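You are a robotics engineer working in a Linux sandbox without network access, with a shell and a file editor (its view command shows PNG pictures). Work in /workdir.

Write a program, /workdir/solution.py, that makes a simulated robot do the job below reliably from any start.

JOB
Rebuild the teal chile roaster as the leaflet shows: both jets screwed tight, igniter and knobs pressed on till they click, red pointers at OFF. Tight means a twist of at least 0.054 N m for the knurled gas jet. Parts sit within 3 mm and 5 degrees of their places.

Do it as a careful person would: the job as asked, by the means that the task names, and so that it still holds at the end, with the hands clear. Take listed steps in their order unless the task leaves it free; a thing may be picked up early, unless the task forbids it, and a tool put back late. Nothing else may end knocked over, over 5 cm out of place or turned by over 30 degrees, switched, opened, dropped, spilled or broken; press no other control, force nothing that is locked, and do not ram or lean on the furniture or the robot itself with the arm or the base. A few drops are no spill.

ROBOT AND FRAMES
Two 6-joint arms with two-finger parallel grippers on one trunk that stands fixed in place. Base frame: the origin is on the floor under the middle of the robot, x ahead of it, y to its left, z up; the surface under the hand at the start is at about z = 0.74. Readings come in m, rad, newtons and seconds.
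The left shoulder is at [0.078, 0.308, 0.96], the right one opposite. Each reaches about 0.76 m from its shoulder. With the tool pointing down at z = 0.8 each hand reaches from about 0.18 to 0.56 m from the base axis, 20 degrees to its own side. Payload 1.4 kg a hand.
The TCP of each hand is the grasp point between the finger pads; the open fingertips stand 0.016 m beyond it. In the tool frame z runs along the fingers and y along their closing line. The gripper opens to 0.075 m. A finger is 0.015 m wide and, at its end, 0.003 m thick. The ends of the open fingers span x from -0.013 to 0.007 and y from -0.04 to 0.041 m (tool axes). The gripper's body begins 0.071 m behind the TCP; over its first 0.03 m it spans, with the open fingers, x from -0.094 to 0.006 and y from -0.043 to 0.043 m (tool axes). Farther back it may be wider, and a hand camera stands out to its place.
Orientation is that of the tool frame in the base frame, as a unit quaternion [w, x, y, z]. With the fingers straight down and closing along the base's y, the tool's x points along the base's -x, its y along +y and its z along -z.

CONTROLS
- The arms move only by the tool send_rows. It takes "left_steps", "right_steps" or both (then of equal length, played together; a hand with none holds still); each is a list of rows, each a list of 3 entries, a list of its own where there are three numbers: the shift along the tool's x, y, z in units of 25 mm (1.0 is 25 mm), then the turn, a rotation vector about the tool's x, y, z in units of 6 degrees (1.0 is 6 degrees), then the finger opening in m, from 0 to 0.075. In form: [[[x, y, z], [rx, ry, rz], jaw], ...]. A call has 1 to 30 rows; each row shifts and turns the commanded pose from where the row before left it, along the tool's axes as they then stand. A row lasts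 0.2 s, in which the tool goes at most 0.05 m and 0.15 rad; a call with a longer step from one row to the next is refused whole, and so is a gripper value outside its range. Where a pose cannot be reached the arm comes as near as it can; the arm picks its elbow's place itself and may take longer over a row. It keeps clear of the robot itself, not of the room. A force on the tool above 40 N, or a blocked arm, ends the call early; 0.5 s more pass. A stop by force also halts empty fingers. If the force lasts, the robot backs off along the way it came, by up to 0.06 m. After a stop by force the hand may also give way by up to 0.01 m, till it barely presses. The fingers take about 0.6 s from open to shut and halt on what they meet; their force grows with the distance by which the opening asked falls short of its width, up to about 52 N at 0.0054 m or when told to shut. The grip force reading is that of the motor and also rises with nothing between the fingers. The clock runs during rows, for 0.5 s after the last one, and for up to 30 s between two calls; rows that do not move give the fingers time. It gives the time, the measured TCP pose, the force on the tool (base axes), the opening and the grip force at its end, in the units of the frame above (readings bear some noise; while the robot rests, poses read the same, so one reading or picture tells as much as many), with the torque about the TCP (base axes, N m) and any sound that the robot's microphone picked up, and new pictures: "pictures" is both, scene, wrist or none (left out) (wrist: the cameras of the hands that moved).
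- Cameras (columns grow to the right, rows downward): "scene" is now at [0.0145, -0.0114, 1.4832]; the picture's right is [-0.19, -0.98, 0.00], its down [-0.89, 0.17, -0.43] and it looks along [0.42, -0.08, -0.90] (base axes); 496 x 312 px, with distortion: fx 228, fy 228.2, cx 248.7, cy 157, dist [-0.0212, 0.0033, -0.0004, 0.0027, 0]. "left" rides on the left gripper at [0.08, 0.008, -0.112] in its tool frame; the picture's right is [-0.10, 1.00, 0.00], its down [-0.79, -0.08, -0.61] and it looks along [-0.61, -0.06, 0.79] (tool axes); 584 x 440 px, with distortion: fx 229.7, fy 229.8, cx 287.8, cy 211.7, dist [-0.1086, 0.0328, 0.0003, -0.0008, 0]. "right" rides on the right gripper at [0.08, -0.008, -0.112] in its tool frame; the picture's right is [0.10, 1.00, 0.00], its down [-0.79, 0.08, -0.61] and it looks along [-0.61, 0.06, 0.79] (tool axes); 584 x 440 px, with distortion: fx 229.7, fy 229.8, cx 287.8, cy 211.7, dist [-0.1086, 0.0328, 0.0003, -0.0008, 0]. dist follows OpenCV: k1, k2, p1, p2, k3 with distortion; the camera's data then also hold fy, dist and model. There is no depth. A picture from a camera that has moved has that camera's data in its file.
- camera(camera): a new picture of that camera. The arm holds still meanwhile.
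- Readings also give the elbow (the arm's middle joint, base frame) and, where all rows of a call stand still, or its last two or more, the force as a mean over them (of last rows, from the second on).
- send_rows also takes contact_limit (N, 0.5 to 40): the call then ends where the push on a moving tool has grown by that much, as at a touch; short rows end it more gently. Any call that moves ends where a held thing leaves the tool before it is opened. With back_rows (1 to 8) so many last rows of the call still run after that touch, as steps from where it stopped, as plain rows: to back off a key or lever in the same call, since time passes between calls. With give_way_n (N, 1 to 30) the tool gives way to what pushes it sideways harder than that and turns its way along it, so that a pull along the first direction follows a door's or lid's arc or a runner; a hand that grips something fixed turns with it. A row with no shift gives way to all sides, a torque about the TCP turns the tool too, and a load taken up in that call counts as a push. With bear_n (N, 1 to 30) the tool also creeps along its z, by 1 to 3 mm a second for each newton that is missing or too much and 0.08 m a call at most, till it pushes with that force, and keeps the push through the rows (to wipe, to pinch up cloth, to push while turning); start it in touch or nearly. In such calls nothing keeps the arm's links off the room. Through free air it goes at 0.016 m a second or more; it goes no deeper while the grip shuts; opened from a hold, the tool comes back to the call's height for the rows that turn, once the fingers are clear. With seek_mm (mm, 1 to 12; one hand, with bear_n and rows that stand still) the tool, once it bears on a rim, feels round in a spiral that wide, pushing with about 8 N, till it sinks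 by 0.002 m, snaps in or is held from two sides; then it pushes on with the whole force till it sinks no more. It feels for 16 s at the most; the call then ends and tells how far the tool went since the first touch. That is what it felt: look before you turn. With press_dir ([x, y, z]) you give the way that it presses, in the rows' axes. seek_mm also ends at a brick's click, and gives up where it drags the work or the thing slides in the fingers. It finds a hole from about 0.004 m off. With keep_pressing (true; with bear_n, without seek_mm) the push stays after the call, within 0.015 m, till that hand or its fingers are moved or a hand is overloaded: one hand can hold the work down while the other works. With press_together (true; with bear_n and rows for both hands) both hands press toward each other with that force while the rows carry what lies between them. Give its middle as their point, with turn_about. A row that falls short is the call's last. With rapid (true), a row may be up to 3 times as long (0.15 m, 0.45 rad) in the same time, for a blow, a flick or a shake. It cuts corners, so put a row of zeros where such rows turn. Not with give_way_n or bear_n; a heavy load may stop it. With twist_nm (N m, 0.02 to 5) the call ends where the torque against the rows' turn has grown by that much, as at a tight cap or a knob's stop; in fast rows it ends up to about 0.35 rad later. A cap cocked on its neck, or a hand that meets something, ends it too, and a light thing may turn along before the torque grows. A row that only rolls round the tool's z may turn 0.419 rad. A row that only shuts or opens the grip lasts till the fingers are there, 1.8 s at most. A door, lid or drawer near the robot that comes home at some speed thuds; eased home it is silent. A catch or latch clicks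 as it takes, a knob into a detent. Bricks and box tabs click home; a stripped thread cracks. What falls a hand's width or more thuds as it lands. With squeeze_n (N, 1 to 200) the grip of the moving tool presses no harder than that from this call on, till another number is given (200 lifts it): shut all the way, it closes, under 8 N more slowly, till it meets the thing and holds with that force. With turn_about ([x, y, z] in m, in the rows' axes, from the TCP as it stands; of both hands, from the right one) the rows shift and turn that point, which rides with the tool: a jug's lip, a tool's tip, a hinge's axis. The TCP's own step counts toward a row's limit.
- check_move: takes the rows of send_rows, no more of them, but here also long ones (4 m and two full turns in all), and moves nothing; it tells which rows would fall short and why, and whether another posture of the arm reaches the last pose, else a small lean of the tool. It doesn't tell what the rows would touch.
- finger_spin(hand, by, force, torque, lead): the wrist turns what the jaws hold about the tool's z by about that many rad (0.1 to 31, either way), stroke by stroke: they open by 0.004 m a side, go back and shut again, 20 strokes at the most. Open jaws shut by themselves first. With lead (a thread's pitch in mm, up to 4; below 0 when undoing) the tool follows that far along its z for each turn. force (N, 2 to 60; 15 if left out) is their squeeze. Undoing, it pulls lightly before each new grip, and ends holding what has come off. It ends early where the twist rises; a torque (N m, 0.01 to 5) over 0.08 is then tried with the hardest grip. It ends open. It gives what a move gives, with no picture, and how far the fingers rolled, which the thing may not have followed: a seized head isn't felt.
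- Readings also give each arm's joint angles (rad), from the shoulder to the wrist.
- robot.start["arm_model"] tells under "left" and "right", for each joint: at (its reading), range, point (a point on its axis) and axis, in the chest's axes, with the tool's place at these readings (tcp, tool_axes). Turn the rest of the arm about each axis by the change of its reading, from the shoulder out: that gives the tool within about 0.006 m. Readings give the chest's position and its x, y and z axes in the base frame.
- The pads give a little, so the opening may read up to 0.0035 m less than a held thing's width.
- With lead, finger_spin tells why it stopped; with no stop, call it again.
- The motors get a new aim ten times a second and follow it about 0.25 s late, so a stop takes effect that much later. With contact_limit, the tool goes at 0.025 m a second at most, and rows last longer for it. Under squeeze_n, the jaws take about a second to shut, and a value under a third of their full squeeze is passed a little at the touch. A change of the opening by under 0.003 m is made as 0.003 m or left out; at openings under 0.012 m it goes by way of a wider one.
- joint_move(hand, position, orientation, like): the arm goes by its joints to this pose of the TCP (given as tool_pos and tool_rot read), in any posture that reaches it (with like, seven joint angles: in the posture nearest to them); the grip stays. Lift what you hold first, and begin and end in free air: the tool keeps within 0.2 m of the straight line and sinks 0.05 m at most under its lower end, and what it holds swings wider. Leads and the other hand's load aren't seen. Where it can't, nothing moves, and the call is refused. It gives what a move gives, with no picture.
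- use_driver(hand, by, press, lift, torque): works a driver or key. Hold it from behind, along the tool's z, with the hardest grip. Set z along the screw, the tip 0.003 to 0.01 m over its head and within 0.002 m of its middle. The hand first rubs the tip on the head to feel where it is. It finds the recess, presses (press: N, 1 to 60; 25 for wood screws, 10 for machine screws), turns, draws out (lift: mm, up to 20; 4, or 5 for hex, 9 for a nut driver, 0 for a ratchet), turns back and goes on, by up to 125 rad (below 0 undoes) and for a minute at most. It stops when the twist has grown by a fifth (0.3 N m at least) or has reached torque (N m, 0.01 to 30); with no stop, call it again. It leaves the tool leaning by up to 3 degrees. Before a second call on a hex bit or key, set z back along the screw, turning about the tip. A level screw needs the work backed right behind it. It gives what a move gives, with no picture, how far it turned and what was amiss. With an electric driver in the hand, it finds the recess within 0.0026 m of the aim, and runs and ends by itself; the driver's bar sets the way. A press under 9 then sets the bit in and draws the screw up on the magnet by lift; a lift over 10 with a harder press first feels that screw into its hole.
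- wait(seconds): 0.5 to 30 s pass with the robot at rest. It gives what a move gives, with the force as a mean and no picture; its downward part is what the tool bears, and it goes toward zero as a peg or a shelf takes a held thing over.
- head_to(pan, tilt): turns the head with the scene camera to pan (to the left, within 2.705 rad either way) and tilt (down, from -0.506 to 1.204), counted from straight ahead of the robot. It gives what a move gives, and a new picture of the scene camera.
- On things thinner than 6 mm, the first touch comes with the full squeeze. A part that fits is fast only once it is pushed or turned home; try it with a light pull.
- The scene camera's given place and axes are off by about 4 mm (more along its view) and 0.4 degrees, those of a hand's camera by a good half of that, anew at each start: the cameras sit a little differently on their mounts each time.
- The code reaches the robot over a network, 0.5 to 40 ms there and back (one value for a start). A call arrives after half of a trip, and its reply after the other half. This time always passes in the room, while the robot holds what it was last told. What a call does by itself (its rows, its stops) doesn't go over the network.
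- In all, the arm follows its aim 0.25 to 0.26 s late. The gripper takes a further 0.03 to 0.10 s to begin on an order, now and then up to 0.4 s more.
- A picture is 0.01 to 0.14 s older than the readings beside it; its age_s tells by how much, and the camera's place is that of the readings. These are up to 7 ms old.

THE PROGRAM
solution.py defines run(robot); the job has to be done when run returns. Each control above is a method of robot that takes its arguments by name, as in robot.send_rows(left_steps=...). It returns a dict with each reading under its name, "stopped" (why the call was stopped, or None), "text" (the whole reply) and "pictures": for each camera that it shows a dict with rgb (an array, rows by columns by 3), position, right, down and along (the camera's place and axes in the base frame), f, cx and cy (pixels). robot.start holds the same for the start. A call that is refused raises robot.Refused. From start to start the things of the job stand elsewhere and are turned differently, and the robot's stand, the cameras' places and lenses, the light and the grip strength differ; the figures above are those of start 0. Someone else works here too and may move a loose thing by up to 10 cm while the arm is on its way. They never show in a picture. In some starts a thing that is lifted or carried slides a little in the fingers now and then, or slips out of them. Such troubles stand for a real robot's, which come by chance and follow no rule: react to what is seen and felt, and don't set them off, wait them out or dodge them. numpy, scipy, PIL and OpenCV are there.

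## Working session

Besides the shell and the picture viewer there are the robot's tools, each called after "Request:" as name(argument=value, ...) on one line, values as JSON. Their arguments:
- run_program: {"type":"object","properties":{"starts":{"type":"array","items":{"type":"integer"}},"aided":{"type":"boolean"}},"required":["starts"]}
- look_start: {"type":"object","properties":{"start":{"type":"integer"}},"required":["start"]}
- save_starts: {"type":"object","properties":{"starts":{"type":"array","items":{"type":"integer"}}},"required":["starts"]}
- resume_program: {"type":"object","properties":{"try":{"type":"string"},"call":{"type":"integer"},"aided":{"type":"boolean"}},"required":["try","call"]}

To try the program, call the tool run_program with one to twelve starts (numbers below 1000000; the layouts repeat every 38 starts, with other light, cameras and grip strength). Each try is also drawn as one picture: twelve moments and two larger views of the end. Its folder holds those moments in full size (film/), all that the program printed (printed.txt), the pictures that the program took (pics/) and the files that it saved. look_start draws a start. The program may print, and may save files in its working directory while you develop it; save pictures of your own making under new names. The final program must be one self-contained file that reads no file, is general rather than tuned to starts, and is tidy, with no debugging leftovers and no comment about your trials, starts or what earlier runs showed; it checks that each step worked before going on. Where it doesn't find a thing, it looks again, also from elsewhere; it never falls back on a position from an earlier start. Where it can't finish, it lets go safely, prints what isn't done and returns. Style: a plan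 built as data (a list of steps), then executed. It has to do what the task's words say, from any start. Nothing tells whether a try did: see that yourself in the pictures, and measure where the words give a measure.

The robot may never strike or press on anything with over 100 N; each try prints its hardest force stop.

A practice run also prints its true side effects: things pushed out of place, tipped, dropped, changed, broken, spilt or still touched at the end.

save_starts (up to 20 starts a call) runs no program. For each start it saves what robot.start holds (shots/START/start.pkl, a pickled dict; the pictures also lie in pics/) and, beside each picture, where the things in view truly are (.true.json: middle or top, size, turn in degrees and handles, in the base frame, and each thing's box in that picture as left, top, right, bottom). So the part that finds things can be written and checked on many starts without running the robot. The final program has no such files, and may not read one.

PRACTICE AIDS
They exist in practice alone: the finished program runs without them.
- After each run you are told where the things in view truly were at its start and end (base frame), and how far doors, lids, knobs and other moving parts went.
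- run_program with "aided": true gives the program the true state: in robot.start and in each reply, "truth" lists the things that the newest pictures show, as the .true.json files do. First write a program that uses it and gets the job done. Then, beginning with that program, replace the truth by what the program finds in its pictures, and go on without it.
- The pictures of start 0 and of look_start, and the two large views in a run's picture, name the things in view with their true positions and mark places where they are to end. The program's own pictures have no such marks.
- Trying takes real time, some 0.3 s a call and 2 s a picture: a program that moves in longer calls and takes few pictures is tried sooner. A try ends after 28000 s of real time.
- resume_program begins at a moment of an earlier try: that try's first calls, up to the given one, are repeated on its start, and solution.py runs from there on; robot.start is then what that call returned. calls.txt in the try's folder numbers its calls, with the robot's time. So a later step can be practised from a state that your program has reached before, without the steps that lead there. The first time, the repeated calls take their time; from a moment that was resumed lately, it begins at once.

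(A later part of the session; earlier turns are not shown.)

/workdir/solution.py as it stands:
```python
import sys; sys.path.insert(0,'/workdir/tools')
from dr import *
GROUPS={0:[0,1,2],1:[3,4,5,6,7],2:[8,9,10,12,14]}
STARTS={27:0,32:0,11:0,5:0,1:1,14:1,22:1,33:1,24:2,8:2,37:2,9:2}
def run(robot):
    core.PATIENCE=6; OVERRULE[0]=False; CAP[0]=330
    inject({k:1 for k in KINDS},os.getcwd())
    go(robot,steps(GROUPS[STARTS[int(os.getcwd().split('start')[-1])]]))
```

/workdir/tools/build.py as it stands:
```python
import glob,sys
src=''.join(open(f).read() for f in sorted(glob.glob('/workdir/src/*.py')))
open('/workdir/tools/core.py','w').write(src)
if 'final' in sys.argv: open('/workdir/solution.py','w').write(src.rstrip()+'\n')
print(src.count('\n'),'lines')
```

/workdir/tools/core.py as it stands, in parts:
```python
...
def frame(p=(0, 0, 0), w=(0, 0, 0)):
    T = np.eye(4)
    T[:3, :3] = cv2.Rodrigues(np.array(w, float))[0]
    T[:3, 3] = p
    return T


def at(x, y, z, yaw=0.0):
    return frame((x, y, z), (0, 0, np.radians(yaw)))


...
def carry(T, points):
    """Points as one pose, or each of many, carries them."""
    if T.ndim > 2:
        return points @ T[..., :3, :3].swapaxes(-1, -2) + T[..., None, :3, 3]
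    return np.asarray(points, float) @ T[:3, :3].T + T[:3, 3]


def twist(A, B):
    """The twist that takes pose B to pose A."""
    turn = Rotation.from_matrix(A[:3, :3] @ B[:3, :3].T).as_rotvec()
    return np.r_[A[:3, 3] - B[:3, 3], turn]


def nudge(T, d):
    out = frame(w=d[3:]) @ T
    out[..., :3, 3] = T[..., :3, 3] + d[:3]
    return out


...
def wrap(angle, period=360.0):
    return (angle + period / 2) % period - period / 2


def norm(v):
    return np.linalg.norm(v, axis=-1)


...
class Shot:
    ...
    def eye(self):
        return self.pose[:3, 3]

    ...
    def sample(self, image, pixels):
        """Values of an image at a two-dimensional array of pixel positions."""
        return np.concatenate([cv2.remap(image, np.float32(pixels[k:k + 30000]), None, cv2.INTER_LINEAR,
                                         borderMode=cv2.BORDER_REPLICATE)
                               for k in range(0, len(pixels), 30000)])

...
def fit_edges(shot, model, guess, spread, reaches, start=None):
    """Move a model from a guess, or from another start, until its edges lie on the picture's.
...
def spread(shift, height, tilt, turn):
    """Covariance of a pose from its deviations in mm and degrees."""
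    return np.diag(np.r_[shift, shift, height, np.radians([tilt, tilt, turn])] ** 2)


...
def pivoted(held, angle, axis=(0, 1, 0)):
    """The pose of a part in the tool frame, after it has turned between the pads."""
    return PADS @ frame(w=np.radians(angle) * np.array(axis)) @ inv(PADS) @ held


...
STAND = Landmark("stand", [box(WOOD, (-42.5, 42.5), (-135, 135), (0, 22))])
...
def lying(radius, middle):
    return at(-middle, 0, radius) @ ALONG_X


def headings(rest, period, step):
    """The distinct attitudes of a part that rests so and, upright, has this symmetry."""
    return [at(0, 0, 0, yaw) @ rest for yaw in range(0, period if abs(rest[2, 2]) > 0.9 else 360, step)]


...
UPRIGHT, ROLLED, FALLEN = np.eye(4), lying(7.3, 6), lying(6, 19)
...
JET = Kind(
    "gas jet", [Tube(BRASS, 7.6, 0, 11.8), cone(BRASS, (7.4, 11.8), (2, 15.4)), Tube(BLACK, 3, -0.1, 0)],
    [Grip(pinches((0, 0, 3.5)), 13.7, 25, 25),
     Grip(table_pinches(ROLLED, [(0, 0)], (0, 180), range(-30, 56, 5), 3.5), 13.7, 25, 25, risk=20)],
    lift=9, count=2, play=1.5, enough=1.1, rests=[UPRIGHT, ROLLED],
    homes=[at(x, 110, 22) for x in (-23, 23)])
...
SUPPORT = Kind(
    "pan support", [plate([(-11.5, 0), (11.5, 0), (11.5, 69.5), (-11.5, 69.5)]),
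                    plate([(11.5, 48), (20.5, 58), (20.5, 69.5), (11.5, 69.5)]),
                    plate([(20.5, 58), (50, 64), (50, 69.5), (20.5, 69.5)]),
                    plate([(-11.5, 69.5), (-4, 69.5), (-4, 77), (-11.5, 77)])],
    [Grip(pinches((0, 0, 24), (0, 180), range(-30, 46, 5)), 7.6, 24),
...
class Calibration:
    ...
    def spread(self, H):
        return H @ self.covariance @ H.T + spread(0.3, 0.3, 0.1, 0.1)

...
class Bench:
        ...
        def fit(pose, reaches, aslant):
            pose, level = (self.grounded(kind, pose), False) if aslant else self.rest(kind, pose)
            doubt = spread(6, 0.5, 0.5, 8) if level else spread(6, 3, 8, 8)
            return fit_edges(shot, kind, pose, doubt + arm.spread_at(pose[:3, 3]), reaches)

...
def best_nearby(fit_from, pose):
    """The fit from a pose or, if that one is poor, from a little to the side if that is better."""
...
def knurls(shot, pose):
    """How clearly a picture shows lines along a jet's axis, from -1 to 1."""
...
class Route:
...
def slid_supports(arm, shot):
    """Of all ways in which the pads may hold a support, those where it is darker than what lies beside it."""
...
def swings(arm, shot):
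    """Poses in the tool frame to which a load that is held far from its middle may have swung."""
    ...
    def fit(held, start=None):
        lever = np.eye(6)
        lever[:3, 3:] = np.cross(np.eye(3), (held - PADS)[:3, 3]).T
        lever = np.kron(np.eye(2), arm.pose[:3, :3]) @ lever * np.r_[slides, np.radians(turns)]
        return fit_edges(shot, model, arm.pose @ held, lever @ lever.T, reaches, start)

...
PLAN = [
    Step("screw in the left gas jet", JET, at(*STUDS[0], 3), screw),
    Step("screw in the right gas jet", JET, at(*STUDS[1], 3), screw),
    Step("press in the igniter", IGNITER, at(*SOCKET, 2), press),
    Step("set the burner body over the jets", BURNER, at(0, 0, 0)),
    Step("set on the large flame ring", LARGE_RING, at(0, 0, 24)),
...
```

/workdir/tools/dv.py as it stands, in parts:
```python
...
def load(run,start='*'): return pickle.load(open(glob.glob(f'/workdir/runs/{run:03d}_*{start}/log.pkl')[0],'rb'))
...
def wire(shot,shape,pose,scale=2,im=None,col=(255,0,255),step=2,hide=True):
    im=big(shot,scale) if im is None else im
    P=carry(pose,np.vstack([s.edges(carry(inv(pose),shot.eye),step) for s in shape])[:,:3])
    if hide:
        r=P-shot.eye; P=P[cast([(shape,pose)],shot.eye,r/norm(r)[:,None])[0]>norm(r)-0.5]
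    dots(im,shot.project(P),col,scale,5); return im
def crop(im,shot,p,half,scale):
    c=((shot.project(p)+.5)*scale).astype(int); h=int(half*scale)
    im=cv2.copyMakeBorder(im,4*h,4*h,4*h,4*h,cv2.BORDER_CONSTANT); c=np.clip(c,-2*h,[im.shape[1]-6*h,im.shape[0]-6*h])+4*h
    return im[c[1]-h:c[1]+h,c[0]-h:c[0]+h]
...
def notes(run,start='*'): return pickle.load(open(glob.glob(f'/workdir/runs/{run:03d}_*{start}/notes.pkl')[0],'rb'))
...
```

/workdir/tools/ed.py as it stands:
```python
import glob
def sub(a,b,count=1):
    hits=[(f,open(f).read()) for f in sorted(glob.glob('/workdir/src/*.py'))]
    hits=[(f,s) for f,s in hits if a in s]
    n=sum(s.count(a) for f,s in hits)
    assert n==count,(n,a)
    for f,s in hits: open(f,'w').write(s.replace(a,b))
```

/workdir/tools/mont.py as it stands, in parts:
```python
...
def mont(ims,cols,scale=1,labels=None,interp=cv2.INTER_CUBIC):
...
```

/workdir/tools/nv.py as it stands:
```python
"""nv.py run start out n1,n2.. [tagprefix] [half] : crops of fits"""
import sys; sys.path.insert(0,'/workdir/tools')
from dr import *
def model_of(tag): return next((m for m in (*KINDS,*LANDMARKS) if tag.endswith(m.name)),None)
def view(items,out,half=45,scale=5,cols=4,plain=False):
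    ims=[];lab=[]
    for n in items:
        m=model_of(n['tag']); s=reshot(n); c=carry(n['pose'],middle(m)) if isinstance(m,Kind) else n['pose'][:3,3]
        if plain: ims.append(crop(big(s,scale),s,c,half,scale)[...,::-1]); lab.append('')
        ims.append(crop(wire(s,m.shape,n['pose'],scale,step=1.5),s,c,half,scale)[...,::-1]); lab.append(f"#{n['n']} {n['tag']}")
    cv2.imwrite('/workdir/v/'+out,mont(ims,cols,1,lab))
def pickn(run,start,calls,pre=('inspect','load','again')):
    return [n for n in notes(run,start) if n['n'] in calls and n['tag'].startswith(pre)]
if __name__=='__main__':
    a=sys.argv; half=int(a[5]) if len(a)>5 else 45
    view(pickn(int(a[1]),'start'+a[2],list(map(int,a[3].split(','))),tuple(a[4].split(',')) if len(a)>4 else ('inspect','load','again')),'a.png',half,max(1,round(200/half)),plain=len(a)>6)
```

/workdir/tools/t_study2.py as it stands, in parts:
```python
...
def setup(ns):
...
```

View /workdir/v/a.png

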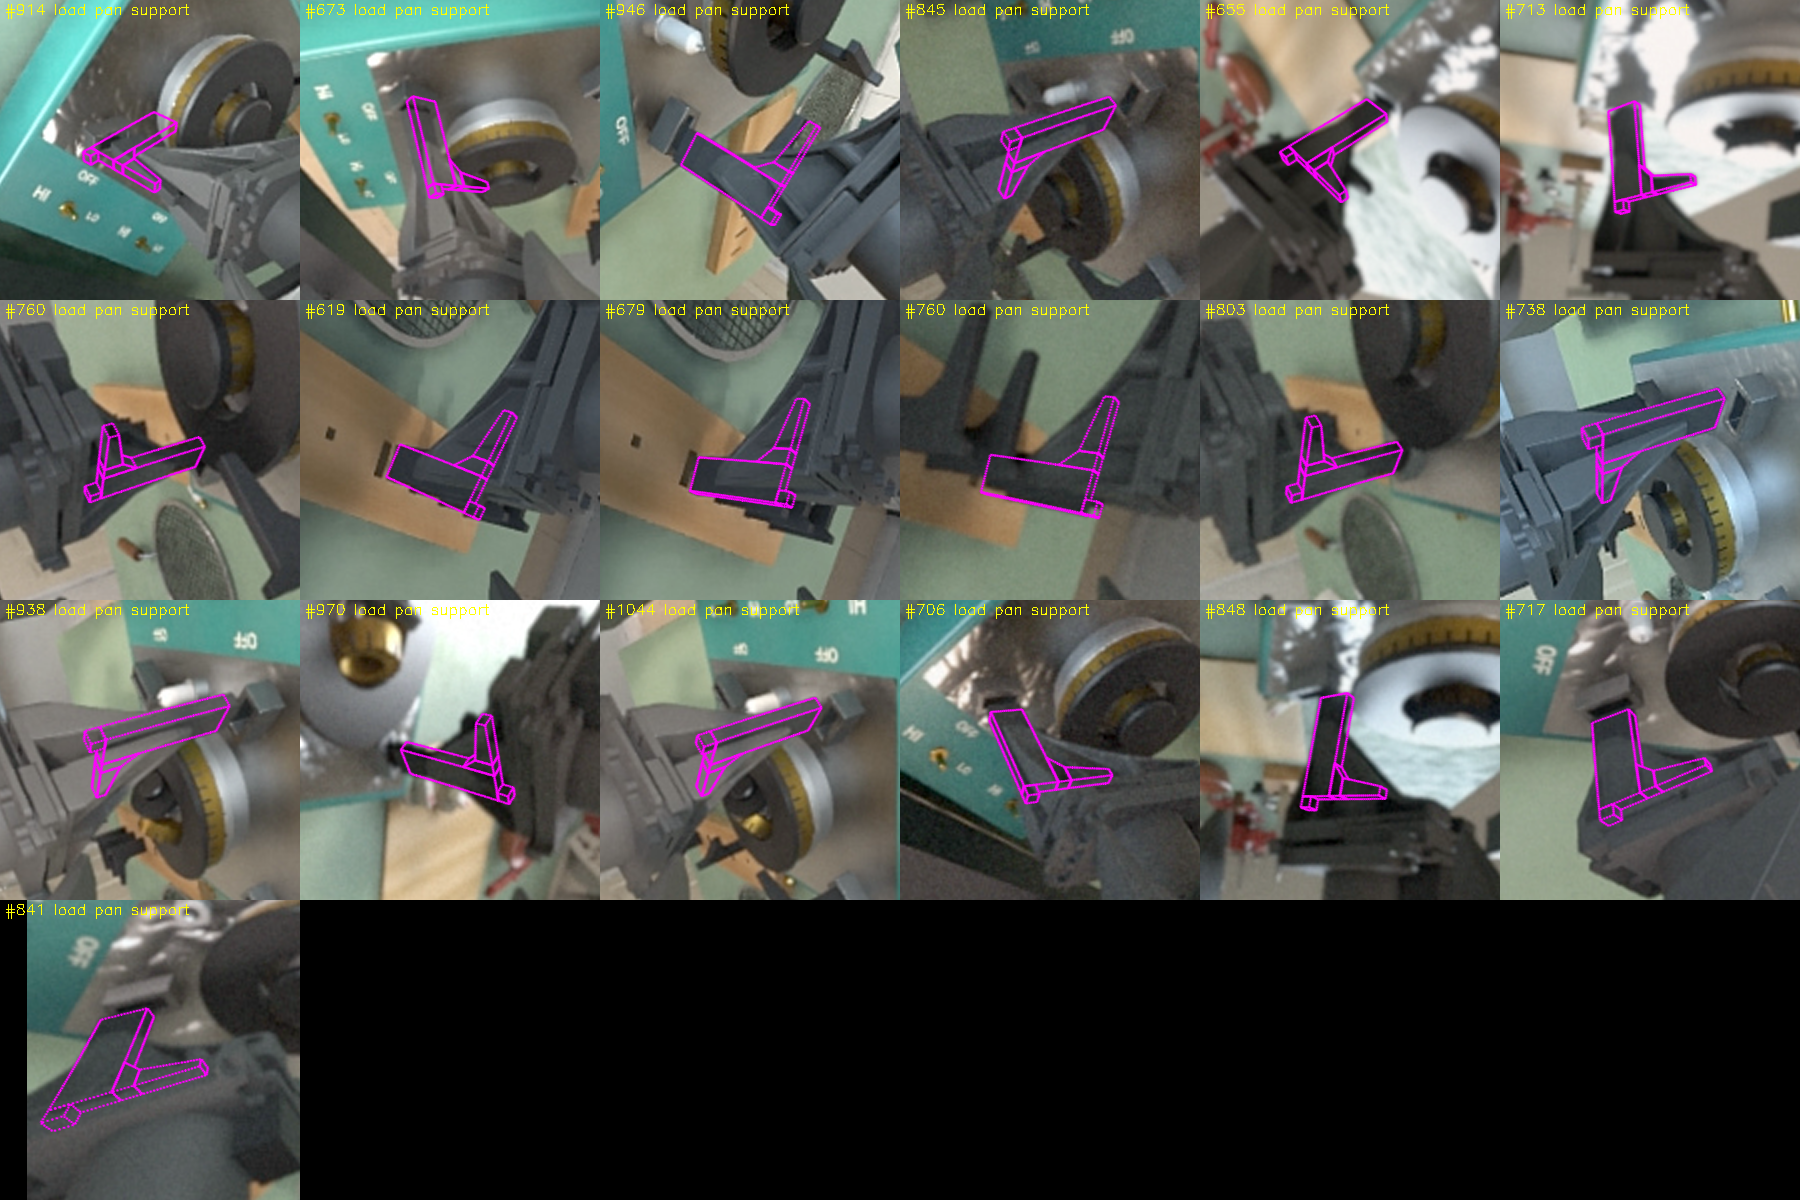

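```bash
cd /workdir/tools; cat > /tmp/e1.py <<'E'
from ed import sub
sub('''shot.sample(darkness, outer), -0.3, 0.3)''','''shot.sample(darkness, outer), -0.15, 0.15)''')
sub('''(seen * contrast).sum(1), 7, 25)])''','''(seen * contrast).sum(1), 9, 40)])''')
sub('''        swung = max(map(fit, starts), key=lambda fit: fit.score * min(fit.count, 50))
        best = swung if swung.score > best.score + 0.1 else best
''','''        swung = max(map(fit, starts), key=lambda fit: fit.score * min(fit.count, 40))
        best = swung if swung.score > max(best.score + 0.1, 0.62 * (kind is SUPPORT)) else best
''')
E
PYTHONPATH=$PYTHONPATH:/workdir/tools python /tmp/e1.py; python build.py; python t_sw.py "[53,52,49]" | cut -c1-110; python lg.py 52 35 1 660 700 | grep -v again | cut -c1-200
```

```text
2363 lines
053_start37 132 old 0.28 39 new 0.95 n42 (5.6 -4.8 -22.1 | 6.1 7.5 -0.1) 1.7s
053_start37 189 old 0.27 47 new 0.97 n35 (11.3 -9.6 -23.8 | -0.8 -1.0 0.0) 1.6s
053_start8 173 old 0.57 68 new 0.83 n79 (-3.9 -5.0 -7.1 | -5.0 3.9 0.0) 1.8s
053_start8 248 old 0.24 62 new 0.95 n61 (-0.2 -0.4 -15.3 | -13.5 10.6 -0.1) 1.7s
053_start8 307 old 0.23 53 new 0.96 n54 (-1.0 -1.3 -15.6 | -13.6 10.6 -0.1) 1.8s
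053_start8 373 old 0.22 67 new 0.84 n79 (30.9 -24.1 10.9 | -40.2 -51.8 -0.4) 1.8s
053_start8 428 old 0.3 48 new 0.67 n49 (0.1 -0.4 -20.5 | 12.8 16.3 -0.2) 1.9s
053_start8 485 old 0.26 49 new 0.08 n32 (-1.7 1.3 -0.2 | 0.1 0.2 -0.0) 1.8s
053_start8 555 old 0.54 84 new 0.73 n83 (-28.6 -1.0 7.1 | -1.0 58.9 4.1) 1.9s
053_start8 565 old 0.48 55 new 0.69 n83 (-35.4 -0.1 6.2 | -0.2 65.1 -0.2) 1.8s
053_start8 623 old 0.19 37 new 0.65 n78 (-32.7 -0.3 3.5 | -0.5 59.5 0.1) 1.8s
053_start9 154 old 0.37 39 new 0.10 n31 (1.2 -1.4 -0.0 | 0.1 0.1 -0.0) 1.8s
053_start9 211 old 0.4 39 new 0.12 n31 (1.1 -1.2 0.0 | 0.2 0.2 0.0) 1.8s
053_start9 221 old 0.27 41 new 0.18 n44 (0.3 -0.4 -0.9 | -0.5 -0.4 -0.0) 1.8s
053_start9 278 old 0.21 29 new 0.10 n42 (0.6 -0.7 -1.2 | 0.2 0.2 -0.0) 1.9s
053_start9 312 old 0.38 78 new 0.33 n56 (-2.9 -0.1 -6.4 | -0.1 4.2 -0.0) 1.8s
053_start9 477 old 0.34 23 new 0.30 n29 (-0.8 0.9 -0.5 | -0.6 -0.6 0.0) 1.8s
052_start24 914 old 0.36 35 new 0.24 n36 (-2.0 2.3 -1.1 | -0.8 -0.7 0.0) 1.8s
052_start35 673 old 0.41 26 new 0.77 n24 (32.2 -41.0 -43.6 | -48.3 -37.8 -0.2) 1.8s
052_start8 946 old 0.62 54 new 0.62 n53 (1.0 1.3 0.1 | -2.1 1.7 -0.0) 1.7s
049_start11 845 old 0.62 29 new 0.63 n29 (3.0 -3.0 -3.1 | -1.1 -1.1 -0.0) 1.8s
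049_start27 655 old 0.55 32 new 0.52 n32 (-1.9 -1.8 -3.0 | -1.9 2.0 0.0) 1.8s
049_start27 713 old 0.56 45 new 0.88 n41 (1.2 1.2 -10.1 | 7.4 -7.8 -0.0) 1.7s
049_start27 760 old 0.6 16 new 0.60 n16 (-2.7 2.8 0.9 | 1.0 1.0 -0.0) 1.8s
049_start30 619 old 0.59 68 new 0.71 n41 (2.0 0.0 2.4 | 0.1 -9.7 0.0) 1.8s
049_start30 679 old 0.6 44 new 0.58 n44 (0.7 0.0 0.5 | -0.0 3.5 -0.0) 1.7s
049_start32 760 old 0.59 70 new 0.58 n70 (-3.7 -0.1 1.9 | 0.0 -1.1 -0.0) 1.8s
049_start32 803 old 0.61 31 new 0.63 n30 (-2.2 1.6 -0.8 | -0.5 -0.6 0.0) 1.7s
049_start33 738 old 0.63 35 new 0.63 n35 (0.7 -0.7 -1.6 | -0.6 -0.6 0.0) 1.7s
049_start35 938 old 0.49 34 new 0.52 n34 (0.1 -0.1 -1.1 | -1.1 -0.8 0.0) 1.8s
049_start35 970 old 0.47 28 new 0.51 n28 (0.8 0.6 1.3 | 0.6 -0.9 -0.0) 1.6s
049_start35 1044 old 0.58 28 new 0.61 n28 (-1.1 1.5 -0.7 | -0.5 -0.3 0.0) 1.8s
##### 052_start35
#660 lowered (-1.7 -2.1 22.3 | 0.2 -0.1 0.1) 22.30 w7.5 bend 1.41
#662 poised (0.5 2.2 19.1 | -0.2 -0.0 -0.1) [0.7 2. ] w7.5 bend 1.38
#664 lowered (0.3 1.7 18.4 | 0.1 -0.3 0.1) 18.40 w7.5 bend 1.39
#669 ** check_move every row is in reach
#673 load pan support s0.41 n26 (0.1 0.0 -0.1 | -0.0 11.1 0.0) | err [-0.5 1.1 5.7] rel [0.3 0.5 5.7] true [-52.2 51.7 12.5] tilt 11 dyaw 0.1
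#675 poised (0.3 -0.0 20.0 | -0.1 -0.0 -0.1) [0. 0.] w7.5 bend 1.31
#680 lowered (0.8 0.3 5.7 | 0.2 -0.2 0.1) 5.69 w7.5 bend 1.35
#683 route 12.48 left (291.8 18.2 806.7 | yaw -51.6 tilt 0.3) (293.3 16.1 846.9 | yaw -58.0 tilt 5.0)
#692 gripped 7.50 7.60 (-0.3 -0.1 -0.6 | -0.2 -0.0 0.1)
#697 ** check_move every row is in reach
```

```bash
cd /workdir/tools; cat > /tmp/e1.py <<'E'
from ed import sub
sub('''    kind, before = arm.load.kind, arm.held
    best = best_nearby(lambda start: fit(before, start), arm.pose @ before)
    if best.score < 0.65 and (starts := swings(arm, shot)):
        swung = max(map(fit, starts), key=lambda fit: fit.score * min(fit.count, 40))
        best = swung if swung.score > max(best.score + 0.1, 0.62 * (kind is SUPPORT)) else best
''','''    def merit(fit):
        moved = twist(fit.pose, arm.pose @ before)
        return fit.score * min(1, fit.count / 35) - norm(moved[:3]) / 500 - norm(moved[3:]) / 12

    kind, before = arm.load.kind, arm.held
    best = best_nearby(lambda start: fit(before, start), arm.pose @ before)
    if best.score < 0.65 and (starts := swings(arm, shot)):
        swung = max(map(fit, starts), key=merit)
        best = swung if merit(swung) > max(merit(best) + 0.1, 0.4) else best
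''')
sub('''        return slid_supports(arm, shot)
''','''        return [pivoted(arm.held, angle) for angle in range(-48, 49, 6)] + slid_supports(arm, shot)
''')
sub('''its middle may have swung."""''','''its middle may have swung or slid."""''')
E
PYTHONPATH=$PYTHONPATH:/workdir/tools python /tmp/e1.py; python build.py; python t_sw.py "[53,52]" | cut -c1-110; cat t_study2.py; cat t_study5.py | head -30
```

```text
2367 lines
053_start37 132 old 0.28 39 new 0.95 n42 (5.6 -4.8 -22.1 | 6.1 7.5 -0.1) 2.6s
053_start37 189 old 0.27 47 new 0.97 n35 (11.3 -9.6 -23.8 | -0.8 -1.0 0.0) 2.5s
053_start8 173 old 0.57 68 new 0.85 n78 (-4.3 -5.5 -5.4 | -6.5 5.1 0.0) 2.6s
053_start8 248 old 0.24 62 new 0.95 n61 (-0.2 -0.4 -15.3 | -13.5 10.6 -0.1) 2.5s
053_start8 307 old 0.23 53 new 0.96 n54 (-1.0 -1.3 -15.6 | -13.6 10.6 -0.1) 2.6s
053_start8 373 old 0.22 67 new 0.84 n79 (30.9 -24.1 10.9 | -40.2 -51.8 -0.4) 2.5s
053_start8 428 old 0.3 48 new 0.67 n49 (0.1 -0.4 -20.5 | 12.8 16.3 -0.2) 2.5s
053_start8 485 old 0.26 49 new 0.08 n32 (-1.7 1.3 -0.2 | 0.1 0.2 -0.0) 2.5s
053_start8 555 old 0.54 84 new 0.71 n62 (18.7 3.4 -43.3 | 0.0 -2.3 -0.2) 2.6s
053_start8 565 old 0.48 55 new 0.48 n55 (2.2 0.0 0.2 | 0.0 -1.1 0.0) 2.7s
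053_start8 623 old 0.19 37 new 0.65 n78 (-32.7 -0.3 3.5 | -0.5 59.5 0.1) 2.8s
053_start9 154 old 0.37 39 new 0.10 n31 (1.2 -1.4 -0.0 | 0.1 0.1 -0.0) 2.7s
053_start9 211 old 0.4 39 new 0.12 n31 (1.1 -1.2 0.0 | 0.2 0.2 0.0) 2.5s
053_start9 221 old 0.27 41 new 0.53 n49 (16.5 -17.2 -43.7 | -3.9 -3.4 -0.1) 2.5s
053_start9 278 old 0.21 29 new 0.10 n42 (0.6 -0.7 -1.2 | 0.2 0.2 -0.0) 2.5s
053_start9 312 old 0.38 78 new 0.57 n74 (-13.8 0.1 27.5 | -0.0 3.0 -0.0) 2.4s
053_start9 477 old 0.34 23 new 0.30 n29 (-0.8 0.9 -0.5 | -0.6 -0.6 0.0) 2.3s
052_start24 914 old 0.36 35 new 0.61 n59 (24.6 -28.4 -10.0 | -56.9 -49.4 0.3) 2.3s
052_start35 673 old 0.41 26 new 0.27 n34 (0.9 -1.1 -0.3 | -1.8 -1.4 -0.0) 2.3s
052_start8 946 old 0.62 54 new 0.62 n53 (1.0 1.3 0.1 | -2.1 1.7 -0.0) 2.4s
import sys; sys.path.insert(0,'/workdir/tools')
from dr import *
cs=pickle.load(open('/workdir/tools/studies.pkl','rb'))
def setup(ns):
    n=ns[0]; kind=JET if 'jet' in n['tag'] else IGNITER
    ts=[t for t in n['truth'] if t['name']==NAMES[kind.name]]
    c=carry(n['pose'],middle(kind)); t=min(ts,key=lambda t:norm(1000*np.array(t['centre'])-c))
    shots=[reshot(n) for n in ns]
    for s in shots:
        bodies=[b for b in s.bodies[1:] if not (b[0] is kind.shape and norm(carry(b[1],middle(kind))-c)<30) and b[0] is not CAMERA_BODY and b[0][0].colour!=FINGER]
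        s.blank(bodies)
    fixtures=[b for b in shots[-1].bodies if any(b[0] is l.shape for l in LANDMARKS)]
    places=grid(c[:2],30,1.5).reshape(-1,3); places[:,2]=Relief(fixtures).height(places)
    return kind,t,shots,places,fixtures
if __name__=='__main__':
  for name,ns in cs:
    kind,t,shots,places,fixtures=setup(ns)
    out=[]
    for rest in kind.rests:
        options=[]
        for attitude in headings(rest, kind.symmetry, 20):
            likeness = np.mean([kind.likeness(shot, attitude, places) for shot in shots], 0)
            pose = frame(places[likeness.argmax()]) @ attitude
            fits = [fit_edges(shot, kind, pose, spread(1.5, 0.7, 0.7, 5), (6, 4, 2, 2)) for shot in shots]
            mean = nudge(pose, np.mean([twist(fit.pose, pose) for fit in fits], 0))
            options.append((likeness.max(), np.mean([fit.score for fit in fits]), mean))
        options.sort(key=lambda o:-o[0]-o[1])
        out.append(' '.join('%.2f+%.2f@%.0f'%(o[0],o[1],np.degrees(np.arctan2(*o[2][1::-1,2]))) for o in options[:3]))
    print(name,ns[0]['n'],kind.name,'TRUE',t['yaw'],t['tilt'],'|',' || '.join(out),flush=True)
from t_study2 import *
res=pickle.load(open('study_res.pkl','rb'))
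ax=lambda o:np.degrees(np.arctan2(*o['pose'][1::-1,2]))
for name,n,k,t,options in res:
    def f(o): return 'l%.2f e%.2f g%.2f s%.2f'%(o['like'],np.mean(o['edge']),np.mean(o['grain']),np.mean(o['shown'],0)[1])+('@%.0f'%ax(o) if o['r'] else '')
    m=lambda o:0.4*o['like']+np.mean(o['edge'])+max(0,np.mean(o['grain'])-0.15)+(1.5*min(0.3,np.mean(o['shown'],0)[1]) if k!='gas jet' else 0)
    ly=sorted(options[1:],key=m,reverse=True); opp=[o for o in ly if abs(wrap(ax(o)-ax(ly[0])))>120]
    print(name,n,k,'TRUE %4.0f %2d'%(wrap(t['yaw']+90),t['tilt']),'%.2f up %.2f flip %.2f'%(max(m(ly[0]),m(options[0])),m(options[0])-m(ly[0]),m(opp[0])-m(ly[0])),'|',f(options[0]),'||',f(ly[0]),'|',f(opp[0]),carry(ly[0]['pose'],middle(IGNITER))-1000*np.array(t['centre']) if k!='gas jet' else '')
```

```bash
cd /workdir/tools; python lg.py 52 24 1 905 925 | grep -v again | cut -c1-200; cat > /tmp/e1.py <<'E'
from ed import sub
sub('''UPRIGHT, ROLLED, FALLEN = np.eye(4), lying(7.3, 6), lying(6, 19)
''','''UPRIGHT, ROLLED, FALLEN = np.eye(4), lying(7.3, 6), lying(6, 19)
PROPPED, NOSED = (at(0, 0, z) @ frame(w=(0, tilt, 0)) @ at(0, 0, -7.7) for z, tilt in ((10.5, 0.8), (7.5, 2.48)))
''')
sub('''rests=[UPRIGHT, ROLLED],''','''rests=[UPRIGHT, ROLLED, NOSED],''')
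sub('''    for rest in kind.rests:
        for attitude in headings(rest, kind.symmetry, 15):
            likeness''','''    for rest in kind.rests + [PROPPED] * (kind is JET):
        for attitude in headings(rest, kind.symmetry, 15):
            likeness''')
E
PYTHONPATH=$PYTHONPATH:/workdir/tools python /tmp/e1.py; python build.py
cat > t_study7.py <<'E'
from t_study2 import *
import itertools
for f in sorted(glob.glob('/workdir/runs/053_start*/notes.pkl')):
    ns=[n for n in pickle.load(open(f,'rb')) if n['tag'].startswith('study')]
    cs+=[(f.split('/')[-2],list(g)) for _,g in itertools.groupby(ns,lambda n:n['n'])]
out=[]
for name,ns in cs:
    kind,t,shots,places,fixtures=setup(ns)
    if kind is not JET: continue
    stand=[b for b in fixtures if b[0] is STAND.shape][0][1]
    places=np.vstack([places,*[(stand@h)[:3,3] for h in kind.homes],*[(ns[0]['roaster']@s.seat)[:3,3] for s in PLAN[:2]]])
    row=[]
    for r,rest in enumerate((UPRIGHT,ROLLED,NOSED,PROPPED)):
        for attitude in headings(rest, kind.symmetry, 15):
            likeness = np.mean([kind.likeness(shot, attitude, places) for shot in shots], 0)
            pose = frame(places[likeness.argmax()]) @ attitude
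            fits = [fit_edges(shot, kind, pose, spread(2, 0.7, 0.7, 5), (6, 4, 2, 2)) for shot in shots]
            row.append(dict(r=r,like=likeness.max(),edge=np.mean([f.score for f in fits]),sign=np.mean([knurls(s,f.pose) for s,f in zip(shots,fits)]),pose=nudge(pose, np.mean([twist(fit.pose, pose) for fit in fits], 0))))
    m=lambda o:0.4*o['like']+o['edge']+max(0,o['sign']-0.15)
    best=[max((o for o in row if o['r']==r),key=m) for r in range(4)]
    print(name,ns[0]['n'],'TRUE %4.0f %3d'%(wrap(t['yaw']+90),t['tilt']),' | '.join('%.2f (l%.2f e%.2f k%.2f)@%4.0f'%(m(o),o['like'],o['edge'],o['sign'],np.degrees(np.arctan2(*o['pose'][1::-1,2]))) for o in best),flush=True)
E
python t_study7.py
```

```text
##### 052_start24
#905 gripped 7.60 7.60 (0.9 0.3 1.3 | -0.1 -0.1 -0.2)
#906 station 98.74 False (292.2 -30.6 801.0 | yaw -49.0 tilt 0.0)
#910 ** check_move every row is in reach
#914 load pan support s0.36 n35 (18.9 -0.0 -10.0 | 0.0 42.8 -0.0) | err [-1.2 -0.4 -9. ] rel [ 0.4 -0.3 -9. ] true [-52.9 59. 26.5] tilt 1 dyaw -0.2
#918 poised (1.4 -0.6 20.9 | 0.0 -0.2 -0.3) [0. 0.] w7.6 bend 1.63
#924 lowered (-0.4 0.8 3.1 | 0.3 -0.1 0.0) 3.12 w7.6 bend 1.67
2368 lines
050_start11 120 TRUE    0   0 1.10 (l0.82 e0.77 k-0.31)@  81 | 0.93 (l0.84 e0.60 k0.00)@-165 | 0.90 (l0.92 e0.53 k-0.05)@ -46 | 0.90 (l0.80 e0.58 k-0.08)@-106
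050_start11 174 TRUE   36  90 0.95 (l0.92 e0.58 k-0.18)@  61 | 1.50 (l1.02 e0.78 k0.46)@-147 | 0.91 (l0.98 e0.52 k0.02)@ -75 | 1.09 (l0.85 e0.64 k0.26)@  46
050_start11 221 TRUE  -23   0 0.72 (l0.47 e0.53 k-0.05)@ 107 | 0.75 (l0.52 e0.54 k-0.01)@-150 | 0.67 (l0.49 e0.48 k0.03)@-179 | 0.78 (l0.47 e0.59 k-0.08)@-135
050_start11 235 TRUE  -23   0 0.71 (l0.53 e0.50 k-0.12)@  84 | 0.75 (l0.56 e0.52 k0.04)@-150 | 0.64 (l0.51 e0.44 k0.04)@ 135 | 0.79 (l0.59 e0.55 k0.03)@-104
050_start11 249 TRUE  -23   0 0.73 (l0.52 e0.52 k-0.10)@  80 | 0.73 (l0.48 e0.54 k0.06)@ 135 | 0.75 (l0.51 e0.55 k0.03)@ 119 | 0.79 (l0.57 e0.56 k-0.00)@ -75
050_start11 263 TRUE  -23   0 0.65 (l0.56 e0.42 k-0.10)@  56 | 0.76 (l0.47 e0.57 k-0.02)@ 135 | 0.65 (l0.51 e0.44 k0.08)@ 135 | 0.78 (l0.53 e0.57 k0.00)@-151
050_start27 195 TRUE -164   0 1.06 (l0.71 e0.77 k-0.23)@  55 | 0.95 (l0.79 e0.63 k-0.13)@ 180 | 0.91 (l0.83 e0.57 k-0.04)@ -61 | 0.92 (l0.63 e0.67 k-0.09)@  46
050_start3 121 TRUE    1   0 0.95 (l0.77 e0.64 k-0.28)@  69 | 0.94 (l0.78 e0.62 k-0.03)@ 166 | 0.92 (l0.93 e0.55 k-0.09)@ -60 | 0.90 (l0.75 e0.60 k0.03)@ 134
050_start3 183 TRUE  -92  90 0.68 (l0.58 e0.45 k-0.24)@  79 | 0.79 (l0.58 e0.56 k0.09)@ -91 | 0.64 (l0.65 e0.38 k0.09)@-165 | 0.71 (l0.51 e0.50 k-0.03)@-105
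050_start3 247 TRUE  125   0 1.19 (l0.82 e0.86 k0.13)@  47 | 0.97 (l0.87 e0.62 k0.02)@-104 | 0.87 (l0.89 e0.52 k0.03)@ -59 | 0.94 (l0.84 e0.60 k0.03)@   1
050_start3 268 TRUE  125   0 1.25 (l0.82 e0.92 k0.14)@ 153 | 1.02 (l1.03 e0.61 k0.07)@ -14 | 0.88 (l0.88 e0.52 k-0.02)@ -59 | 0.93 (l0.85 e0.59 k0.12)@  46
050_start3 320 TRUE  -15  90 0.89 (l0.78 e0.58 k-0.19)@ -99 | 1.61 (l0.99 e0.87 k0.50)@ 164 | 0.89 (l0.99 e0.50 k-0.01)@-121 | 0.93 (l0.68 e0.65 k-0.01)@ 135
050_start3 337 TRUE  -13  90 0.98 (l0.90 e0.62 k-0.39)@ -88 | 1.67 (l0.97 e0.91 k0.53)@ 166 | 0.85 (l0.99 e0.46 k-0.14)@ -91 | 0.94 (l0.78 e0.62 k-0.26)@ 120
050_start3 363 TRUE   24  90 0.95 (l0.85 e0.62 k-0.27)@  29 | 1.52 (l0.95 e0.86 k0.43)@-153 | 0.88 (l0.99 e0.48 k-0.20)@ 135 | 0.99 (l0.71 e0.70 k0.06)@  73
050_start3 397 TRUE  -35  90 0.84 (l0.69 e0.56 k-0.25)@ -86 | 1.41 (l0.71 e0.80 k0.47)@ 148 | 0.79 (l0.84 e0.46 k-0.08)@ 180 | 0.85 (l0.59 e0.62 k-0.05)@ 163
050_start3 420 TRUE    6  90 0.96 (l0.88 e0.61 k-0.19)@  55 | 1.47 (l0.99 e0.72 k0.50)@-178 | 0.85 (l0.97 e0.46 k-0.05)@ -90 | 0.95 (l0.76 e0.65 k-0.03)@ 136
050_start3 450 TRUE  -74  90 0.99 (l0.76 e0.68 k-0.06)@-125 | 1.57 (l0.78 e0.86 k0.55)@ 104 | 0.80 (l0.82 e0.47 k-0.05)@  61 | 0.97 (l0.73 e0.68 k-0.10)@ 148
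050_start35 174 TRUE -149  90 1.00 (l0.85 e0.66 k-0.26)@ 138 | 1.62 (l0.95 e0.85 k0.54)@-150 | 0.96 (l0.99 e0.56 k-0.02)@ -29 | 0.97 (l0.75 e0.67 k-0.15)@ 165
050_start35 200 TRUE -167  90 1.02 (l0.88 e0.66 k-0.26)@-158 | 1.46 (l1.05 e0.84 k0.35)@-165 | 0.92 (l1.02 e0.51 k-0.02)@ -75 | 1.01 (l0.76 e0.71 k-0.02)@ 150
050_start9 139 TRUE   78  90 1.01 (l0.82 e0.68 k-0.10)@  83 | 1.40 (l0.95 e0.74 k0.44)@-105 | 0.93 (l0.90 e0.57 k-0.03)@ -44 | 1.01 (l0.72 e0.72 k-0.09)@-150
050_start9 165 TRUE  132  90 0.99 (l0.87 e0.64 k-0.20)@  52 | 1.34 (l0.96 e0.65 k0.45)@ -45 | 0.86 (l0.99 e0.46 k-0.22)@-165 | 1.07 (l0.74 e0.77 k-0.07)@ -90
050_start9 188 TRUE  174  90 0.96 (l0.77 e0.65 k-0.23)@ -36 | 1.10 (l0.87 e0.62 k0.28)@  -1 | 0.81 (l0.91 e0.45 k0.08)@  61 | 0.90 (l0.69 e0.63 k0.01)@-104
052_start11 259 TRUE    1   0 1.12 (l0.64 e0.86 k-0.31)@  63 | 0.76 (l0.67 e0.49 k-0.15)@  76 | 0.73 (l0.80 e0.41 k-0.01)@ -46 | 0.71 (l0.57 e0.48 k0.01)@  75
052_start19 253 TRUE    0   0 1.17 (l0.87 e0.82 k-0.27)@ 167 | 0.94 (l0.92 e0.57 k0.08)@-152 | 0.84 (l0.94 e0.47 k-0.01)@ -45 | 0.86 (l0.71 e0.57 k-0.01)@ 108
052_start24 116 TRUE   -2   0 1.01 (l0.73 e0.72 k-0.26)@  79 | 0.95 (l0.83 e0.62 k0.01)@-121 | 0.91 (l0.88 e0.56 k0.05)@-165 | 0.85 (l0.79 e0.53 k0.03)@  89
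052_start24 125 TRUE   -2   0 0.95 (l0.84 e0.62 k-0.27)@  62 | 0.89 (l0.88 e0.53 k0.04)@-152 | 0.88 (l0.92 e0.51 k-0.01)@ -61 | 0.83 (l0.80 e0.51 k-0.13)@ -58
052_start32 117 TRUE    0   0 0.97 (l0.89 e0.62 k-0.18)@  70 | 0.92 (l0.96 e0.54 k-0.03)@  -3 | 0.91 (l0.95 e0.53 k-0.04)@ -59 | 0.76 (l0.81 e0.44 k-0.03)@ -91
052_start32 329 TRUE   97  90 0.92 (l0.82 e0.59 k0.06)@-125 | 1.25 (l0.82 e0.62 k0.46)@ 104 | 0.83 (l0.91 e0.39 k0.22)@ -61 | 1.01 (l0.86 e0.66 k0.02)@-148
052_start32 456 TRUE   39  90 0.96 (l0.77 e0.65 k-0.20)@  67 | 1.57 (l0.95 e0.76 k0.58)@-149 | 0.86 (l0.87 e0.51 k-0.07)@ -76 | 0.82 (l0.70 e0.54 k-0.02)@  60
052_start37 262 TRUE   -1   0 1.16 (l0.81 e0.84 k-0.32)@  20 | 0.88 (l0.81 e0.56 k0.02)@-165 | 0.83 (l0.86 e0.49 k0.00)@ -73 | 0.78 (l0.70 e0.50 k-0.10)@-106
053_start11 289 TRUE   38  46 1.06 (l0.73 e0.77 k-0.05)@-149 | 0.84 (l0.66 e0.57 k-0.00)@  43 | 0.70 (l0.65 e0.44 k0.01)@ -31 | 1.16 (l0.63 e0.75 k0.31)@  75
053_start27 144 TRUE  136   0 1.26 (l0.74 e0.76 k0.35)@ -63 | 0.91 (l0.86 e0.57 k0.07)@-150 | 0.80 (l0.77 e0.49 k-0.00)@  16 | 0.88 (l0.71 e0.59 k0.11)@  28
053_start27 342 TRUE  136   0 1.21 (l0.74 e0.73 k0.33)@  33 | 0.92 (l0.92 e0.55 k0.01)@ -16 | 0.83 (l0.75 e0.53 k-0.02)@  30 | 0.97 (l0.71 e0.69 k0.08)@  29
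053_start27 364 TRUE  136   0 1.33 (l0.74 e0.81 k0.38)@  76 | 0.93 (l0.81 e0.60 k0.10)@-163 | 0.81 (l0.78 e0.50 k-0.04)@ -75 | 0.87 (l0.71 e0.59 k0.07)@  28
053_start27 394 TRUE  125   0 1.06 (l0.62 e0.82 k0.05)@  75 | 0.92 (l0.82 e0.59 k0.11)@  45 | 0.81 (l0.73 e0.52 k-0.03)@   1 | 0.86 (l0.63 e0.61 k0.14)@  -0
053_start32 128 TRUE   -1   0 1.16 (l0.74 e0.86 k-0.01)@-113 | 0.92 (l0.70 e0.64 k0.01)@ 121 | 0.85 (l0.83 e0.52 k0.00)@ 105 | 0.91 (l0.73 e0.62 k-0.07)@-106
053_start32 155 TRUE  -54   0 1.39 (l0.85 e0.82 k0.38)@  42 | 0.99 (l1.05 e0.57 k-0.02)@  -0 | 0.86 (l0.94 e0.48 k-0.04)@ -59 | 0.85 (l0.77 e0.54 k-0.01)@-105
053_start32 323 TRUE   27   0 1.37 (l0.86 e0.85 k0.32)@  32 | 1.02 (l0.93 e0.64 k-0.05)@-135 | 0.94 (l0.93 e0.57 k0.01)@ -45 | 0.93 (l0.84 e0.60 k-0.04)@-104
053_start5 125 TRUE -104 142 0.97 (l0.92 e0.61 k-0.36)@ -75 | 0.98 (l1.07 e0.55 k-0.12)@-135 | 0.92 (l0.95 e0.54 k0.07)@  30 | 1.25 (l0.87 e0.79 k0.26)@-117
053_start5 239 TRUE    2   0 1.10 (l0.81 e0.77 k-0.24)@ 171 | 0.98 (l0.88 e0.63 k-0.11)@ 178 | 0.89 (l0.94 e0.51 k0.03)@ -45 | 0.83 (l0.69 e0.56 k-0.08)@-179
```

```bash
cd /workdir/tools; cat > t_study8.py <<'E'
from t_study2 import *
ns=[n for n in notes(53,'start5') if n['tag'].startswith('study') and n['n']==125]
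kind,t,shots,places,fixtures=setup(ns); ims=[]
print(t, ns[0]['roaster'][:3,3])
for rest,yaws in ((NOSED,(60,75)),(PROPPED,(-120,))):
  for y in yaws:
    attitude=at(0,0,0,y)@rest
    likeness = np.mean([kind.likeness(shot, attitude, places) for shot in shots], 0)
    pose = frame(places[likeness.argmax()]) @ attitude
    fits = [fit_edges(shot, kind, pose, spread(2, 0.7, 0.7, 5), (6, 4, 2, 2)) for shot in shots]
    print(y,likeness.max(),carry(pose,(0,0,7.7)),[(round(f.score,2),f.count,round(knurls(s,f.pose),2),carry(f.pose,(0,0,7.7))) for s,f in zip(shots,fits)])
    ims+=[crop(wire(s,kind.shape,f.pose,7,step=0.4),s,carry(f.pose,(0,0,7)),24,7)[...,::-1] for s,f in zip(shots,fits)]
cv2.imwrite('/workdir/v/a.png',mont(ims,3,1,['']*9))
E
python t_study8.py
```

```text
{'name': 'knurled gas jet', 'centre': [0.381, -0.002, 0.807], 'size': [0.015, 0.015, 0.016], 'yaw': 166.0, 'tilt': 142, 'foot_top_z': [0.795, 0.819]} [358.7  -4.9 800. ]
60 0.991957 [377.5  -6.6 806.8] [(np.float64(0.76), 66, 0.0, array([377.8,  -2.3, 807.2])), (np.float64(0.29), 62, np.float32(-0.08), array([379.4,  -7.3, 806.9])), (np.float64(0.33), 64, np.float32(-0.03), array([380.6,  -8.2, 807.1]))]
75 1.0293025 [379.   -6.6 806.8] [(np.float64(0.29), 48, 0.0, array([378. ,  -5.9, 806.8])), (np.float64(0.28), 65, np.float32(0.01), array([379.5,  -5.3, 806.7])), (np.float64(0.3), 63, np.float32(0.06), array([381. ,  -7.6, 807. ]))]
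-120 0.87329715 [376.   -0.6 809.8] [(np.float64(0.95), 58, 0.0, array([376.7,  -3.2, 809.6])), (np.float64(0.59), 64, np.float32(0.45), array([375.4,  -2. , 809.9])), (np.float64(0.85), 60, np.float32(0.34), array([377. ,  -3. , 809.9]))]
```

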